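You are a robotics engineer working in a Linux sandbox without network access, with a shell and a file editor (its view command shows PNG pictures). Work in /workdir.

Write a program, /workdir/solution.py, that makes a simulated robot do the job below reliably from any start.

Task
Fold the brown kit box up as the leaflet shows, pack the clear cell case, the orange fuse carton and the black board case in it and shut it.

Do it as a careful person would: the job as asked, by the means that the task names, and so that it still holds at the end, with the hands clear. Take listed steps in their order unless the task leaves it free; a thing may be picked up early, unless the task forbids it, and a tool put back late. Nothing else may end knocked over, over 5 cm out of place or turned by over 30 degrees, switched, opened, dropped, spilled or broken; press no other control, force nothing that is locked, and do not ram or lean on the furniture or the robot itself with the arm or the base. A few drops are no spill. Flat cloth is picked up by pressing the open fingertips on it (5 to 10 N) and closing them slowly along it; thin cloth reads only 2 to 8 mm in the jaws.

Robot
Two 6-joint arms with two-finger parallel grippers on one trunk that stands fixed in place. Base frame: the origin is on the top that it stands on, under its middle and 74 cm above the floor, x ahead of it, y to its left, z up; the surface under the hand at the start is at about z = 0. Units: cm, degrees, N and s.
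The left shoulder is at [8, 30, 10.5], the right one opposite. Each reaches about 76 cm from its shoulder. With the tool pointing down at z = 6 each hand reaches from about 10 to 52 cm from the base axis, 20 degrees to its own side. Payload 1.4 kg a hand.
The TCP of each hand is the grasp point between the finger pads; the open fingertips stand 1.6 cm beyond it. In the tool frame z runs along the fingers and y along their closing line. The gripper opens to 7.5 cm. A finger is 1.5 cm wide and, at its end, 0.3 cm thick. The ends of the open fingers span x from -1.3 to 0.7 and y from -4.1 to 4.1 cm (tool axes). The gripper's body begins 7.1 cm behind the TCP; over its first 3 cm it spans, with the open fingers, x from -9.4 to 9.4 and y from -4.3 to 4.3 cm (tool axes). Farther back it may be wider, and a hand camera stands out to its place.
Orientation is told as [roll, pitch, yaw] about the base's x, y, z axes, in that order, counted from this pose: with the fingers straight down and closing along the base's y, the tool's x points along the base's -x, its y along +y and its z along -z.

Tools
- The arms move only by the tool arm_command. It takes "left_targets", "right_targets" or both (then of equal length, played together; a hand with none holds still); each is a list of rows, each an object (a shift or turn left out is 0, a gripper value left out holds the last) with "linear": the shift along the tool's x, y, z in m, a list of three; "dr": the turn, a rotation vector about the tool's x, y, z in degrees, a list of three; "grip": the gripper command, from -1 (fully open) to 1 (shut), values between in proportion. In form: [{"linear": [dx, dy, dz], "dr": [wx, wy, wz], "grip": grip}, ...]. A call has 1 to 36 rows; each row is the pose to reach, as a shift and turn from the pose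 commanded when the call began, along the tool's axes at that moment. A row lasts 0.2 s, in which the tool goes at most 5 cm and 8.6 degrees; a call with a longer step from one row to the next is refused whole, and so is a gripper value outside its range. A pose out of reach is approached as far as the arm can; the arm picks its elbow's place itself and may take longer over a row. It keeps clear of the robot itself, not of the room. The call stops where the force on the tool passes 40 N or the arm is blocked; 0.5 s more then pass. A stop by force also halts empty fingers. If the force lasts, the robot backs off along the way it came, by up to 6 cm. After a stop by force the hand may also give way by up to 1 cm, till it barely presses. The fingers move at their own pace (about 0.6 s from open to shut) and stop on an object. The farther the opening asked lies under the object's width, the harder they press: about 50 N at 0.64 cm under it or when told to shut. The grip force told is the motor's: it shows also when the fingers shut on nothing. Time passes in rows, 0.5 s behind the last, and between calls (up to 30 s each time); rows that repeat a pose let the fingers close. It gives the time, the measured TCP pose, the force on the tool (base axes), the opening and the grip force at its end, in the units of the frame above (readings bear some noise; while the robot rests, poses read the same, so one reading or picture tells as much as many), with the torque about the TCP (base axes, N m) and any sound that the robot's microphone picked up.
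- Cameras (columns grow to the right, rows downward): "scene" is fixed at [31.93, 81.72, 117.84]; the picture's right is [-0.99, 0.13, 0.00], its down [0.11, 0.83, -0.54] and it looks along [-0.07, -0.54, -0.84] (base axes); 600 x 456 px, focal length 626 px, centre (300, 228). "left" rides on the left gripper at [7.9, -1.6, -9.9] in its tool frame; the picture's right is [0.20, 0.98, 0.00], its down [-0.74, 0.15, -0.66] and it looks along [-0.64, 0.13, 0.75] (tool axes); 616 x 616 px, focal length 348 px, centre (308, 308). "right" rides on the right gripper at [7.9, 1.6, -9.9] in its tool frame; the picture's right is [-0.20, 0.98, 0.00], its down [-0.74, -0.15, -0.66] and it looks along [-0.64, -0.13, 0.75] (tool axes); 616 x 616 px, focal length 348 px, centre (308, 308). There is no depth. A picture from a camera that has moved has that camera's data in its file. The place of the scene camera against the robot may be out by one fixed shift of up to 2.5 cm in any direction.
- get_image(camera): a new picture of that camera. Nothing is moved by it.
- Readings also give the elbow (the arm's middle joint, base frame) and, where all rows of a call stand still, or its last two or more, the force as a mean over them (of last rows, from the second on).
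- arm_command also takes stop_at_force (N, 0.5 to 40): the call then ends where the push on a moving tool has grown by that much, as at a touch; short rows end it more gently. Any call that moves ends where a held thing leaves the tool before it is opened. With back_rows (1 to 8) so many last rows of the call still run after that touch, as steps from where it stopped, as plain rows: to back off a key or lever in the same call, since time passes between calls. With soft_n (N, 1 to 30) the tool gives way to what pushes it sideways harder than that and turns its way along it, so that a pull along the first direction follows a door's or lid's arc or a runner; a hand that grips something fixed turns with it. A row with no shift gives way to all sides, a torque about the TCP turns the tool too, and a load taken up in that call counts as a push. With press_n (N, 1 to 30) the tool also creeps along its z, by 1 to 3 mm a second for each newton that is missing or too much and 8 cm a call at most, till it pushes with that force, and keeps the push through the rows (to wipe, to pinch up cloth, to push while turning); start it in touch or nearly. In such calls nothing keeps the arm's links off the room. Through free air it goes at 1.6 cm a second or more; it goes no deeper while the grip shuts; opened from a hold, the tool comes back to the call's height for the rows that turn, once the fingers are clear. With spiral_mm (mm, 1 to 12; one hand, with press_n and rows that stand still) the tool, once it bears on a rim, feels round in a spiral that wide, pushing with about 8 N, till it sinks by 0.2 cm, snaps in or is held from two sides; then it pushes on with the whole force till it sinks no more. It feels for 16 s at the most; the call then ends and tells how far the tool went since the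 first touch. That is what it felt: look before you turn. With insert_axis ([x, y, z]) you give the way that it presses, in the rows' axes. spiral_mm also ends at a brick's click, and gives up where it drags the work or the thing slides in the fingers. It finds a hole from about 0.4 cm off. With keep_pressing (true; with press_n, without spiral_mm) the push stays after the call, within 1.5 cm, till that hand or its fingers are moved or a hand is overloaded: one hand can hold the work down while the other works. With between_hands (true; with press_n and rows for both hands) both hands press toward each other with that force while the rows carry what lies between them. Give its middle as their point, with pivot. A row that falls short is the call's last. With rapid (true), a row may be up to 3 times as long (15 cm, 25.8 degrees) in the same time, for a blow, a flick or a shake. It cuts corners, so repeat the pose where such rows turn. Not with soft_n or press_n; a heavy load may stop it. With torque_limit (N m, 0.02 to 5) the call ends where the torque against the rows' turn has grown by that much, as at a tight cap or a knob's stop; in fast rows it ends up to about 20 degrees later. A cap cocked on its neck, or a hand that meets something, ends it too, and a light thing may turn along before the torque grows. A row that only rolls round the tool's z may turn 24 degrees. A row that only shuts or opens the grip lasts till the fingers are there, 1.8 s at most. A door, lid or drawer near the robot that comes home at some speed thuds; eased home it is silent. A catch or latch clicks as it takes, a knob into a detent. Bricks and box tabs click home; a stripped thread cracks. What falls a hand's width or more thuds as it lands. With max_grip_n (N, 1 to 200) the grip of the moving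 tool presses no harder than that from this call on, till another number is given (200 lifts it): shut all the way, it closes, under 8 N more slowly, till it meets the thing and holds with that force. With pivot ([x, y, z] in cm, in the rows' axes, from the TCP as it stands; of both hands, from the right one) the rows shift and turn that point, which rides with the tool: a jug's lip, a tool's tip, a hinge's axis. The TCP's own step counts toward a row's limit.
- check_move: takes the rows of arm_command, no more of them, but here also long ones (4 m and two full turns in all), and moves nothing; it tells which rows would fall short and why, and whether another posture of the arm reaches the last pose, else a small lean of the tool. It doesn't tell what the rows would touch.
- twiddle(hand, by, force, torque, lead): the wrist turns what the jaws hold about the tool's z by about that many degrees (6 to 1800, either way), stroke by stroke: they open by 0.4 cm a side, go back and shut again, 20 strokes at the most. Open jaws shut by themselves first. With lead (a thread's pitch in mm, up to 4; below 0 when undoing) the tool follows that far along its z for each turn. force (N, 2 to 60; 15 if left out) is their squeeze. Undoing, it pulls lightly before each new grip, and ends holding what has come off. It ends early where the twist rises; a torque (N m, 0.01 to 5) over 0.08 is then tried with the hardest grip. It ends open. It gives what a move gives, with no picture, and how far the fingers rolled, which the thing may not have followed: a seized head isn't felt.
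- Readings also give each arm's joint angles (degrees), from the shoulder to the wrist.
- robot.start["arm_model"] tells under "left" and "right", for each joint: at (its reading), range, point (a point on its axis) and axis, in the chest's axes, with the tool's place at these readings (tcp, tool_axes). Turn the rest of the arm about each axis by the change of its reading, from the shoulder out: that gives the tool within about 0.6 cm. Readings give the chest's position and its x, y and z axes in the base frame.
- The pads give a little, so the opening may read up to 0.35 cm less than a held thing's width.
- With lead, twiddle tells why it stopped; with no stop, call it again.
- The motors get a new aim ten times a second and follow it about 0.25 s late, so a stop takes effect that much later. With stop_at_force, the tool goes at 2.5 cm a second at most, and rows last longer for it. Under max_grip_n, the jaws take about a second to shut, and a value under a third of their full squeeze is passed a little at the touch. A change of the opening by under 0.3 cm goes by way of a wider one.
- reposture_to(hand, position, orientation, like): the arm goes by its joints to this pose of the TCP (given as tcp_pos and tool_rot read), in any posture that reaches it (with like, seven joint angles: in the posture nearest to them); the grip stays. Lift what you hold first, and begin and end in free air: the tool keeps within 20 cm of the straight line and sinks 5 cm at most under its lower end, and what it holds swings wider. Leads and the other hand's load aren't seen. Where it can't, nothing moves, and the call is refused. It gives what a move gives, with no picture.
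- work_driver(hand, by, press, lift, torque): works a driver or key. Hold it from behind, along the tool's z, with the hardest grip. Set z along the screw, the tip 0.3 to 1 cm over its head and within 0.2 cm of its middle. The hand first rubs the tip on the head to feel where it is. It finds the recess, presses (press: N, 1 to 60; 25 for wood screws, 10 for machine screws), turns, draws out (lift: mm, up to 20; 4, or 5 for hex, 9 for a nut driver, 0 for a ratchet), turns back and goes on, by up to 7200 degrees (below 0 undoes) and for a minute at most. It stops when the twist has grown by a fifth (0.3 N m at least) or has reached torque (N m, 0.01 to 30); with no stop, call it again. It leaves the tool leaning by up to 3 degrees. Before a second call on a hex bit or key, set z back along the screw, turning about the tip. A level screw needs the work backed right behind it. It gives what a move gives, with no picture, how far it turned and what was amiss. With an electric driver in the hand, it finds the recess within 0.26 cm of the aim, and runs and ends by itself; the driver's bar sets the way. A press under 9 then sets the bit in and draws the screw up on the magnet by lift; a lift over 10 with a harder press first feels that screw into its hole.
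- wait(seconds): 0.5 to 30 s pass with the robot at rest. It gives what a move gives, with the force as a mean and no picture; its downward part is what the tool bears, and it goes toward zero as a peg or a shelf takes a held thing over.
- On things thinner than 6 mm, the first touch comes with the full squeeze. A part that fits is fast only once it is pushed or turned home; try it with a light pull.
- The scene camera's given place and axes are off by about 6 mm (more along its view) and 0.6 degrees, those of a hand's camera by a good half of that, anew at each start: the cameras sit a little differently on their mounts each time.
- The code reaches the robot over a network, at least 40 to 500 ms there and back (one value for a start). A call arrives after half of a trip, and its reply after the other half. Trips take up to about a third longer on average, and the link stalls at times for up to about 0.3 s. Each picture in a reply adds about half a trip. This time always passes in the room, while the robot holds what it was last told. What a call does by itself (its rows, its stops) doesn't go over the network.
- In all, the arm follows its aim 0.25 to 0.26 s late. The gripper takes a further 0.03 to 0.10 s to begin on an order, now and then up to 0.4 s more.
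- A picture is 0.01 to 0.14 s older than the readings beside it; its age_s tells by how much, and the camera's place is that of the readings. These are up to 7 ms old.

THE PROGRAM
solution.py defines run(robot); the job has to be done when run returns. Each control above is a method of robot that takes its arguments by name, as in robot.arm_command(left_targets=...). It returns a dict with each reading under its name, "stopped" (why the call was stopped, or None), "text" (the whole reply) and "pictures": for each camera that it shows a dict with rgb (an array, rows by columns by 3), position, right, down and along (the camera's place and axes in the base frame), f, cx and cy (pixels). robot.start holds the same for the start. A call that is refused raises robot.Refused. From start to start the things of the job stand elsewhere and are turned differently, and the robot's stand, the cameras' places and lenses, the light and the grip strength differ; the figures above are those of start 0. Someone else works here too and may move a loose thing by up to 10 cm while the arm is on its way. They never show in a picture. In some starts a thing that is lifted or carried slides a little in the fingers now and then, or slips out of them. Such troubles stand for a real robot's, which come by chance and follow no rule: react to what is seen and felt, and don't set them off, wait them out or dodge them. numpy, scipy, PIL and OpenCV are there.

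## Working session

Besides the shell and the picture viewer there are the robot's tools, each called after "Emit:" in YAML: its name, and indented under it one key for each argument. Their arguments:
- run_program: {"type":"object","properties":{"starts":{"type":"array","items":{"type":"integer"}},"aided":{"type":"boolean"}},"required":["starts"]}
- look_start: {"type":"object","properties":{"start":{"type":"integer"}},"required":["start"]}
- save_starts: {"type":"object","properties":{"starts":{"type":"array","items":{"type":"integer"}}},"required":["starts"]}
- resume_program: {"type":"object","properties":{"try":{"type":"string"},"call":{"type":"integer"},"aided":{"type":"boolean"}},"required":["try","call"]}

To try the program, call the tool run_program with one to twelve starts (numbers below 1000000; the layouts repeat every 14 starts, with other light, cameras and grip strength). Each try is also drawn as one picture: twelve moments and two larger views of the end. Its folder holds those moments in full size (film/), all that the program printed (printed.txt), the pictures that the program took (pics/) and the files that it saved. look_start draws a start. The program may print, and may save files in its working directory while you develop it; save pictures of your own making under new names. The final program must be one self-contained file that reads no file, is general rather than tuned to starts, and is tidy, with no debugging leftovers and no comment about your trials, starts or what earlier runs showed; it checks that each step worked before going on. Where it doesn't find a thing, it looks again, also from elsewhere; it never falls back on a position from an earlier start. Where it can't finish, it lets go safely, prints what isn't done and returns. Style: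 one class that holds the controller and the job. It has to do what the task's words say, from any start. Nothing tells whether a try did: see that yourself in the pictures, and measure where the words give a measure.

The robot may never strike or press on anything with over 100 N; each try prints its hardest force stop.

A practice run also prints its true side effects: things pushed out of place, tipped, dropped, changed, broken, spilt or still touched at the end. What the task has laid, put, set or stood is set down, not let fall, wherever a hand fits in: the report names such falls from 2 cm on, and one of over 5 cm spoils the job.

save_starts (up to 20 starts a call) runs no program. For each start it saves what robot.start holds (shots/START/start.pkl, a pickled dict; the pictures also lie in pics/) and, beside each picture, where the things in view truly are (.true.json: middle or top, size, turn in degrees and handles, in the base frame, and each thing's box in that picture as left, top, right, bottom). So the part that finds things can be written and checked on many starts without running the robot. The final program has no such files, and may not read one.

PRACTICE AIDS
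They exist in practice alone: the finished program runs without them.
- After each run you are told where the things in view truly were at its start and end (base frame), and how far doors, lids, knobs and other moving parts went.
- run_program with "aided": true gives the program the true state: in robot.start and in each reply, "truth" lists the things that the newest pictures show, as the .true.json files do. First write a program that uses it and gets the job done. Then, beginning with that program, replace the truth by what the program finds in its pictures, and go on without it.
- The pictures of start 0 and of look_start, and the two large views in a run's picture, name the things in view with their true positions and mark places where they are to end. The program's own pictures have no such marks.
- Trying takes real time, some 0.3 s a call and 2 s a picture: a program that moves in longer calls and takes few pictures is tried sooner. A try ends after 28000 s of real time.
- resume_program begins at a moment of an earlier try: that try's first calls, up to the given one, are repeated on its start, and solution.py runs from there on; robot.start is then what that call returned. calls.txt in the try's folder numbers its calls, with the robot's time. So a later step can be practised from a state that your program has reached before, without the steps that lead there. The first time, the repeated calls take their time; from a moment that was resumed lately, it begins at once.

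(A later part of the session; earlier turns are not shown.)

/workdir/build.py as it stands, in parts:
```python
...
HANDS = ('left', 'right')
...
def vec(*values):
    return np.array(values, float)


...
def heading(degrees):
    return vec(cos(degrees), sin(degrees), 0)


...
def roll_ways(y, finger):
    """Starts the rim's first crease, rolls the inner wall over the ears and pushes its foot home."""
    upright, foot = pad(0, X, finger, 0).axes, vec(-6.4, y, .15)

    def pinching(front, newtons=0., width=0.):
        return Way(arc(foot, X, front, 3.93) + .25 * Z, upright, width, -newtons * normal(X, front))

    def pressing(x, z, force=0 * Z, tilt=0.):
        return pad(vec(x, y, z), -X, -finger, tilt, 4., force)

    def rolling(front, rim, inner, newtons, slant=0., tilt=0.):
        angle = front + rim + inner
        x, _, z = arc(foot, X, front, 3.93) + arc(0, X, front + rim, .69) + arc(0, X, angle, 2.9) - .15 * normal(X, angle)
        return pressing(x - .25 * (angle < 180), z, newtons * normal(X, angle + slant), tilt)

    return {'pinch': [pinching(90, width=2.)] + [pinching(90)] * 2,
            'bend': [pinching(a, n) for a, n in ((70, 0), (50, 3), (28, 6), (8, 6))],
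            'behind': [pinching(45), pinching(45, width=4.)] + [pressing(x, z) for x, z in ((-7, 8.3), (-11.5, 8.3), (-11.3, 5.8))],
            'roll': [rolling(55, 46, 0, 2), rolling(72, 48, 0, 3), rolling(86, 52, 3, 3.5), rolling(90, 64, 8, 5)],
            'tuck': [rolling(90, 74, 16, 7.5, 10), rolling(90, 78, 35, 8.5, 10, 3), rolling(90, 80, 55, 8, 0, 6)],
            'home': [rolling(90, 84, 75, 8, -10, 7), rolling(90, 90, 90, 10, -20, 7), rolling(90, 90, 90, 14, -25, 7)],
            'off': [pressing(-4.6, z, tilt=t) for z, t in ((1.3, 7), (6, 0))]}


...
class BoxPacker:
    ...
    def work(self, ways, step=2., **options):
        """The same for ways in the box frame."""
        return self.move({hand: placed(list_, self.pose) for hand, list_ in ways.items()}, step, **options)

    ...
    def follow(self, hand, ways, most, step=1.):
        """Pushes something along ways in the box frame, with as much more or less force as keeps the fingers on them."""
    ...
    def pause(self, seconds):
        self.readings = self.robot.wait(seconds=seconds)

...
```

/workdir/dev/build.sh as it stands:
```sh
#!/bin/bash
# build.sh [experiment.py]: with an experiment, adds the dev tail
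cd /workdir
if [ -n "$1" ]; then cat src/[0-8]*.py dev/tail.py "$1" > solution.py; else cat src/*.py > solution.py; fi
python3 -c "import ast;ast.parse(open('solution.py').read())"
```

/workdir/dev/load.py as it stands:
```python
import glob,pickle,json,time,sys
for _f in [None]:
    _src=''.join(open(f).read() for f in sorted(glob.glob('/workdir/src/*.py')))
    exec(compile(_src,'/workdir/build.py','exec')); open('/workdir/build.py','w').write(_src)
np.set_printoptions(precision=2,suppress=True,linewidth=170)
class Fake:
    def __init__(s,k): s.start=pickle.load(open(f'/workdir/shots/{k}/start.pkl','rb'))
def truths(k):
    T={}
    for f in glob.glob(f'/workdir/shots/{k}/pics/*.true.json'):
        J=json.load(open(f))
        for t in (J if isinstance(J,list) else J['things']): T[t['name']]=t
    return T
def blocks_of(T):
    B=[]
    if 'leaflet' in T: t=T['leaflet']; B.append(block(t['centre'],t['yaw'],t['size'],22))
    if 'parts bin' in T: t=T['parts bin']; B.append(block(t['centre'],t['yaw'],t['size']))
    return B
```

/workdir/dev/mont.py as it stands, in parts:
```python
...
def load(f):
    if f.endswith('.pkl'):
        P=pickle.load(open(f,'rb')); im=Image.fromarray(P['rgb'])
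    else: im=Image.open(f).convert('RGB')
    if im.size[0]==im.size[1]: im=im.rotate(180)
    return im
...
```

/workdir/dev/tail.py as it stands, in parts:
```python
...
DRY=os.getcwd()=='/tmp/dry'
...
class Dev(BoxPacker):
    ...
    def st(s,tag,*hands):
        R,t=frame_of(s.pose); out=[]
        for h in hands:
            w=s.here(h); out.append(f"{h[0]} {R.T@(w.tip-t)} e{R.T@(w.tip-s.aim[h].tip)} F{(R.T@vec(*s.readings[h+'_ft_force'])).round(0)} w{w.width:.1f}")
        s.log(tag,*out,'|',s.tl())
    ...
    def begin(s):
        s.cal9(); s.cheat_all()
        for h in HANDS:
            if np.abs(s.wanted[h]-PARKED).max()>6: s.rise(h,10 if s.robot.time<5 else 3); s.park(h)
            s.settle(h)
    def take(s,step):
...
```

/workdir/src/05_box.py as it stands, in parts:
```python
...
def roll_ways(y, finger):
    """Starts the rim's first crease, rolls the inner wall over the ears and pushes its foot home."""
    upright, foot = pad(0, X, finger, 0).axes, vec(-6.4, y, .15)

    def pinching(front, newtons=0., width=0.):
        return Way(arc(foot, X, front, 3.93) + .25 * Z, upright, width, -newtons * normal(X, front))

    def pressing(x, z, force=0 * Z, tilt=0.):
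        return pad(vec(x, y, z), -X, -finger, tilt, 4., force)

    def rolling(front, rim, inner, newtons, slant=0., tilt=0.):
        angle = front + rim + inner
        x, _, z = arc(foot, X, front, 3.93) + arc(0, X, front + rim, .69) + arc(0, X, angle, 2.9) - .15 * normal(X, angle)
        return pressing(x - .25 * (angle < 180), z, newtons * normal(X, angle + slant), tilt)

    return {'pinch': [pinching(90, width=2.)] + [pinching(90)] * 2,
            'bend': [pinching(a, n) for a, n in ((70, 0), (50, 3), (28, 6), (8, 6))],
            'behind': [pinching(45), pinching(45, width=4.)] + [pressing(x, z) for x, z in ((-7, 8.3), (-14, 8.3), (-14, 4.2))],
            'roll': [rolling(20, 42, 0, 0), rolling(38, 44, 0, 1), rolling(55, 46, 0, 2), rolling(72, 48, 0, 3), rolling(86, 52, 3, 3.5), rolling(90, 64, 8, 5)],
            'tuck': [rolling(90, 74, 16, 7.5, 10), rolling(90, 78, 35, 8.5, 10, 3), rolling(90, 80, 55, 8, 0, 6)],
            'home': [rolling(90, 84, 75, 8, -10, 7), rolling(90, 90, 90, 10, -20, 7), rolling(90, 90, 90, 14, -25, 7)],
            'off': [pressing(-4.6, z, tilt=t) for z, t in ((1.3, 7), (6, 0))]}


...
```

```bash
cd /workdir
python3 - <<'E'
s=open('src/05_box.py').read()
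s=s.replace("((-7, 8.3), (-11.5, 8.3), (-11.3, 5.8))","((-7, 8.3), (-14, 8.3), (-14, 4.2))")
s=s.replace("'roll': [rolling(55, 46, 0, 2),","'roll': [rolling(20, 42, 0, 0), rolling(38, 44, 0, 1), rolling(55, 46, 0, 2),")
open('src/05_box.py','w').write(s)
E
cat > exp/e8.py <<'E'
@guarded
def run(robot):
    g=Dev(robot); g.begin()
    if DRY: g.pose=vec(21.3,4,89); g.folds={'left side':90,'right side':90,'front':12,**{f'{a} {b} ear':90 for a in HANDS for b in ('front','back')}}; g.items={}
    h,o,S=g.take('front'); g.strict=False
    g.work({h:S['under']+S['raise']},1.)
    g.work({h:S['pinch']},max_grip_n=30)
    g.work({h:S['bend']},.7); g.st('bend',h); g.pause(2)
    g.work({h:S['behind']}); g.st('behind',h)
    for w in S['roll']: g.work({h:[w]},.7); g.st('roll',h)
    g.chatty=True; g.follow(h,S['tuck']+S['home'],17,.6)
    g.pause(2); g.st('home',h)
    g.work({h:S['off'][:1]*2}); g.st('open',h); g.pause(2); g.st('open',h)
E
dev/build.sh exp/e8.py; export OMP_NUM_THREADS=1; python3 dev/dry.py 9; grep -E 'PLAN|slide|TIP|TROUB' /tmp/dry/log.txt
```

```text
#7 t8 PLAN front 1.5 right x [0. 1. 0.] -1 hold [3.5 0.  0.3] [-0.5 -0.3 -0.8]
```

Emit:
resume_program:
  try: "053_start9"
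  call: 255
  aided: true

```text
start 9: the program ran to its end; ended at 793 s after 32 calls; force stops 0; side effects: kit box is still touched; kit box inner is still touched; picture: runs/054_start9/film.png
truly, at the start (base frame, cm): brown kit box middle [20.9, -14.1, 0.2], turned 139.0 degrees; clear cell case middle [0.9, -11.5, 1.2], turned 148.0 degrees; brown kit box inside top [20.8, -14.3, 0.3], turned 139.0 degrees; orange fuse carton middle [20.2, 21.5, 1.4], turned -114.0 degrees; black board case middle [10.8, -47.2, 1.1], turned 38.0 degrees; parts bin middle [53.5, 35.0, 6.3], turned -90.0 degrees; brown kit box left side middle [29.2, -21.5, 0.2], turned to 0.0 degrees (shut 90.0, open 0.0); brown kit box left front ear middle [34.8, -15.1, 0.2], turned to 0.0 degrees (shut 90.0, open 0.0); brown kit box left back ear middle [23.7, -27.7, 0.2], turned to 0.0 degrees (shut 90.0, open 0.0); leaflet middle [54.7, -15.6, 13.3], turned -85.0 degrees; brown kit box left lid wing middle [17.6, -33.2, 0.2], turned to 0.0 degrees (shut 90.0, open 0.0); brown kit box front wall middle [26.4, -7.8, 0.2], turned to -0.0 degrees (shut 90.0, open 0.0); brown kit box back wall middle [15.3, -20.4, 0.2], turned to -0.0 degrees (shut 90.0, open 0.0); brown kit box wall top middle [27.9, -6.1, 0.2], turned to -0.0 degrees (shut 90.0, open 0.0); brown kit box inner wall middle [29.4, -4.4, 0.2], turned to 0.0 degrees (shut 90.0, open 0.0); brown kit box lid middle [10.2, -26.3, 0.2], turned to -0.0 degrees (shut 90.0, open 0.0)
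truly, at the end (base frame, cm): brown kit box middle [21.3, 3.9, 0.1], turned -1.0 degrees; clear cell case middle [21.6, -48.1, 1.2], turned 30.0 degrees; brown kit box inside top [21.3, 4.1, 0.3], turned -1.0 degrees; orange fuse carton middle [31.6, -42.1, 1.4], turned -180.0 degrees; black board case middle [10.8, -47.2, 1.1], turned 38.0 degrees; brown kit box wall top middle [21.2, -2.4, 4.1], turned to 90.0 degrees (shut 90.0, open 0.0); brown kit box inner wall middle [21.2, -0.8, 2.6], turned to 51.4 degrees (shut 90.0, open 0.0); brown kit box front wall middle [21.2, -2.6, 2.1], turned to 87.1 degrees (shut 90.0, open 0.0); brown kit box back wall middle [21.4, 12.3, 0.2], turned to 0.2 degrees (shut 90.0, open 0.0); brown kit box left back ear middle [14.4, 9.9, 2.1], turned to 92.9 degrees (shut 90.0, open 0.0); brown kit box right back ear middle [28.3, 9.9, 2.1], turned to 89.5 degrees (shut 90.0, open 0.0); brown kit box left front ear middle [14.5, -2.1, 2.1], turned to 89.4 degrees (shut 90.0, open 0.0); brown kit box left side middle [12.1, 4.0, 2.1], turned to 90.3 degrees (shut 90.0, open 0.0); brown kit box right side middle [30.4, 3.8, 2.1], turned to 90.2 degrees (shut 90.0, open 0.0); brown kit box lid middle [21.5, 20.1, 0.2], turned to -0.1 degrees (shut 90.0, open 0.0); brown kit box left lid wing middle [11.4, 20.5, 0.2], turned to 0.5 degrees (shut 90.0, open 0.0)
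truly, parts that move: brown kit box left side turns from 90 (shut) to 0 (open) degrees: 0 at the start, 0 to 90.6 on the way, 90.3 at the end; brown kit box left front ear turns from 90 (shut) to 0 (open) degrees: 0 at the start, 0 to 92.3 on the way, 89.4 at the end; brown kit box left back ear turns from 90 (shut) to 0 (open) degrees: 0 at the start, 0 to 93.1 on the way, 92.9 at the end; brown kit box left lid wing turns from 90 (shut) to 0 (open) degrees: 0 at the start, 0 to 0.6 on the way, 0.5 at the end; brown kit box front wall turns from 90 (shut) to 0 (open) degrees: -0 at the start, -0.1 to 88.3 on the way, 87.1 at the end; brown kit box back wall turns from 90 (shut) to 0 (open) degrees: -0 at the start, -0.2 to 0.2 on the way, 0.2 at the end; brown kit box wall top turns from 90 (shut) to 0 (open) degrees: -0 at the start, -0 to 95.5 on the way, 90 at the end; brown kit box inner wall turns from 90 (shut) to 0 (open) degrees: 0 at the start, 0 to 62.3 on the way, 51.4 at the end
```

```bash
cd /workdir; d=$(ls -d runs/* | tail -1); cut -c1-150 $d/log.txt | grep -v found | sed 's/ box\[.*//'
```

```text
#3 t737 PLAN front 1.4 right x [0. 1. 0.] -1 hold [3.5 0.  0.3] [-0.5 -0.3 -0.8]
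#5 t744 hold l [ 3.9  0.8 -0.6] e[ 0.4  0.8 -0.9] F[-2. -3. 17.] w0.0 | LBE=93 RBE=90 LS=90 RS=89 front=12 LFE=92 RFE=92
#9 t758 bend r [-10.4  -0.6   0.8] e[-0.1 -0.  -0.2] F[1. 2. 7.] w0.2 | inner=8 rim=76 front=6
#11 t765 behind r [-16.   -0.7   4.3] e[-0.  -0.1  0.1] F[1. 2. 4.] w3.9 | inner=1 rim=41 front=31
#12 t766 roll r [-14.3  -0.5   4.5] e[-0.1  0.1 -0.1] F[-6.  4. -3.] w3.9 | 
#13 t768 roll r [-12.4  -0.6   5.8] e[ 0.  -0.  -0.3] F[-5.  2. -2.] w3.9 | front=40
#14 t769 roll r [-10.   -0.7   6.7] e[ 0.3 -0.1 -0.2] F[-5.  3. -2.] w3.9 | rim=45 front=56
#15 t771 roll r [-7.9 -0.7  6.8] e[ 0.3 -0.1 -0.2] F[-6.  3. -2.] w3.9 | rim=51 front=70
#16 t772 roll r [-6.  -0.7  6.2] e[ 0.3 -0.1 -0.3] F[-7.  3.  1.] w3.9 | inner=4 rim=61 front=81
#17 t773 roll r [-5.1 -0.8  5. ] e[ 0.2 -0.2 -0.4] F[-4.  2.  2.] w3.9 | inner=7 rim=73 front=86
#18 t774   f6.1 lag-0.5 r [-5.2 -0.8  4.4] e[-0.1 -0.2 -0.5] F[ 2. -2.  5.] w3.9 | rim=84
#19 t776   f6.7 lag-0.7 r [-5.4 -0.8  3.8] e[-0.5 -0.2 -0.7] F[ 1. -2.  6.] w4.0 | inner=9 rim=96 front=83
#20 t777   f5.7 lag-0.3 r [-5.5 -0.8  3.7] e[-0.5 -0.2 -0.1] F[-2.  1.  4.] w4.0 | 
#21 t778   f6.3 lag-0.1 r [-5.5 -0.8  3.6] e[-0.5 -0.2  0.3] F[-2.  2.  6.] w4.0 | inner=14
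#22 t779   f6.4 lag0.2 r [-5.6 -0.8  3.4] e[-0.3 -0.2  0.5] F[-1.  1.  6.] w4.0 | inner=20 rim=93 LFE=90 RFE=90
#23 t780   f7.1 lag0.0 r [-5.8 -0.9  2.8] e[-0.3 -0.3  0.3] F[2. 0. 5.] w4.0 | inner=40 rim=87 front=85
#24 t781   f7.6 lag-0.6 r [-6.4 -1.   2. ] e[-0.6 -0.4 -0.2] F[ 6. -1.  4.] w4.0 | inner=58 rim=90 front=87
#25 t782   f7.2 lag-0.3 r [-6.5 -1.   1.9] e[-0.3 -0.4 -0.1] F[ 6. -1.  4.] w4.0 | inner=59
#26 t783   f7.3 lag-0.3 r [-6.9 -1.   1.7] e[-0.3 -0.4 -0.1] F[11. -2.  4.] w4.0 | inner=62 rim=96
#27 t784   f8.2 lag0.1 r [-6.9 -1.1  1.6] e[ 0.1 -0.5  0. ] F[12. -2.  6.] w4.0 | 
#28 t785   f9.7 lag0.5 r [-7.1 -1.1  1.5] e[ 0.5 -0.5  0.1] F[14. -2.  4.] w4.0 | 
#29 t786   f14.7 lag0.2 r [-7.3 -1.2  1.5] e[ 0.2 -0.6  0. ] F[16. -1.  7.] w4.1 | 
#30 t789 home r [-7.3 -1.2  1.5] e[ 0.2 -0.6  0. ] F[16.  0.  7.] w4.1 | 
#31 t790 open r [-5.8 -0.8  1.9] e[ 0.7 -0.2  0.3] F[-4.  3. -0.] w4.0 | inner=51 rim=90
#32 t793 open r [-5.8 -0.8  1.9] e[ 0.7 -0.2  0.3] F[-4.  2.  1.] w4.0 | 
```

```bash
cd /workdir
python3 - <<'E'
exec(open('/workdir/dev/load.py').read())
T=truths(9)
for n in ('brown kit box','brown kit box inner wall','brown kit box wall top','brown kit box inside'): print(T.get(n))
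D={}
for k in range(14):
    T=truths(k); b=T['brown kit box']; u=heading(b['yaw']+90)[:2]
    for n,t in T.items():
        if n.startswith('brown kit box ') and 'centre' in t: D.setdefault(n[14:],[]).append((vec(*t['centre'][:2])-b['centre'][:2])@u)
for n,v in D.items(): print(n,len(v),np.mean(v).round(3),np.std(v).round(2))
E
ls runs/054_start9/film
```

```text
{'name': 'brown kit box', 'centre': [20.9, -14.1, 0.2], 'size': [18.3, 12.8, 0.3], 'yaw': 139.0, 'tilt': 0, 'foot_top_z': [0.0, 0.3]}
{'name': 'brown kit box inner wall', 'centre': [29.4, -4.4, 0.2], 'handles': [[30.1, -3.6, 0.2]], 'moves': 'turns', 'axis': [0.75, -0.66, 0.0], 'pivot': [28.1, -5.9, 0.2], 'now': 0.0, 'shut_open': [90.0, 0.0]}
{'name': 'brown kit box wall top', 'centre': [27.9, -6.1, 0.2], 'moves': 'turns', 'axis': [0.75, -0.66, 0.0], 'pivot': [27.7, -6.4, 0.2], 'now': -0.0, 'shut_open': [90.0, 0.0]}
{'name': 'brown kit box inside', 'top': [20.8, -14.3, 0.3], 'size': [15.6, 9.1], 'yaw': 139.0}
left lid wing 9 16.482 0.1
left back ear 13 8.28 0.08
lid flap 7 23.643 0.04
lid 10 16.229 0.03
left side 14 -0.013 0.09
back wall 13 8.363 0.05
left front ear 13 -8.484 0.07
front wall 14 -8.397 0.03
right side 9 -0.002 0.06
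wall top 13 -10.678 0.05
right lid wing 4 16.488 0.05
right back ear 7 8.293 0.07
inner wall 11 -12.94 0.04
right front ear 7 -8.513 0.07
00_562s.png
01_593s.png
02_593s.png
03_627s.png
04_661s.png
05_661s.png
06_699s.png
07_699s.png
08_735s.png
09_774s.png
10_774s.png
11_793s.png
```

```bash
cd /workdir; ls; wc -l src/* dev/* exp/e8.py
```

```text
build.py
dev
exp
pics
runs
shots
solution.py
src
start0
tab.py
    178 src/00_head.py
    279 src/05_box.py
    261 src/10_motion.py
     96 src/20_plans.py
    136 src/40_shift.py
    109 dev/D9.pkl
    539 dev/E9.pkl
      0 dev/__pycache__
     94 dev/bound.pkl
      5 dev/build.sh
      0 dev/cal9_left.pkl
      0 dev/cal9_right.pkl
     31 dev/dry.py
     51 dev/flat.py
     36 dev/kin.py
      7 dev/kp.py
     18 dev/load.py
     15 dev/mont.py
     54 dev/ops.py
     66 dev/rig.py
     83 dev/rig2.py
      9 dev/scan.py
     31 dev/show.py
     17 dev/st.py
     21 dev/t1.py
     64 dev/t2.py
     28 dev/t3.py
     30 dev/t4.py
     14 dev/t5.py
    117 dev/tail.py
     22 dev/top.py
     19 dev/why.py
     13 exp/e8.py
   2443 totalwc: dev/__pycache__: Is a directory
```

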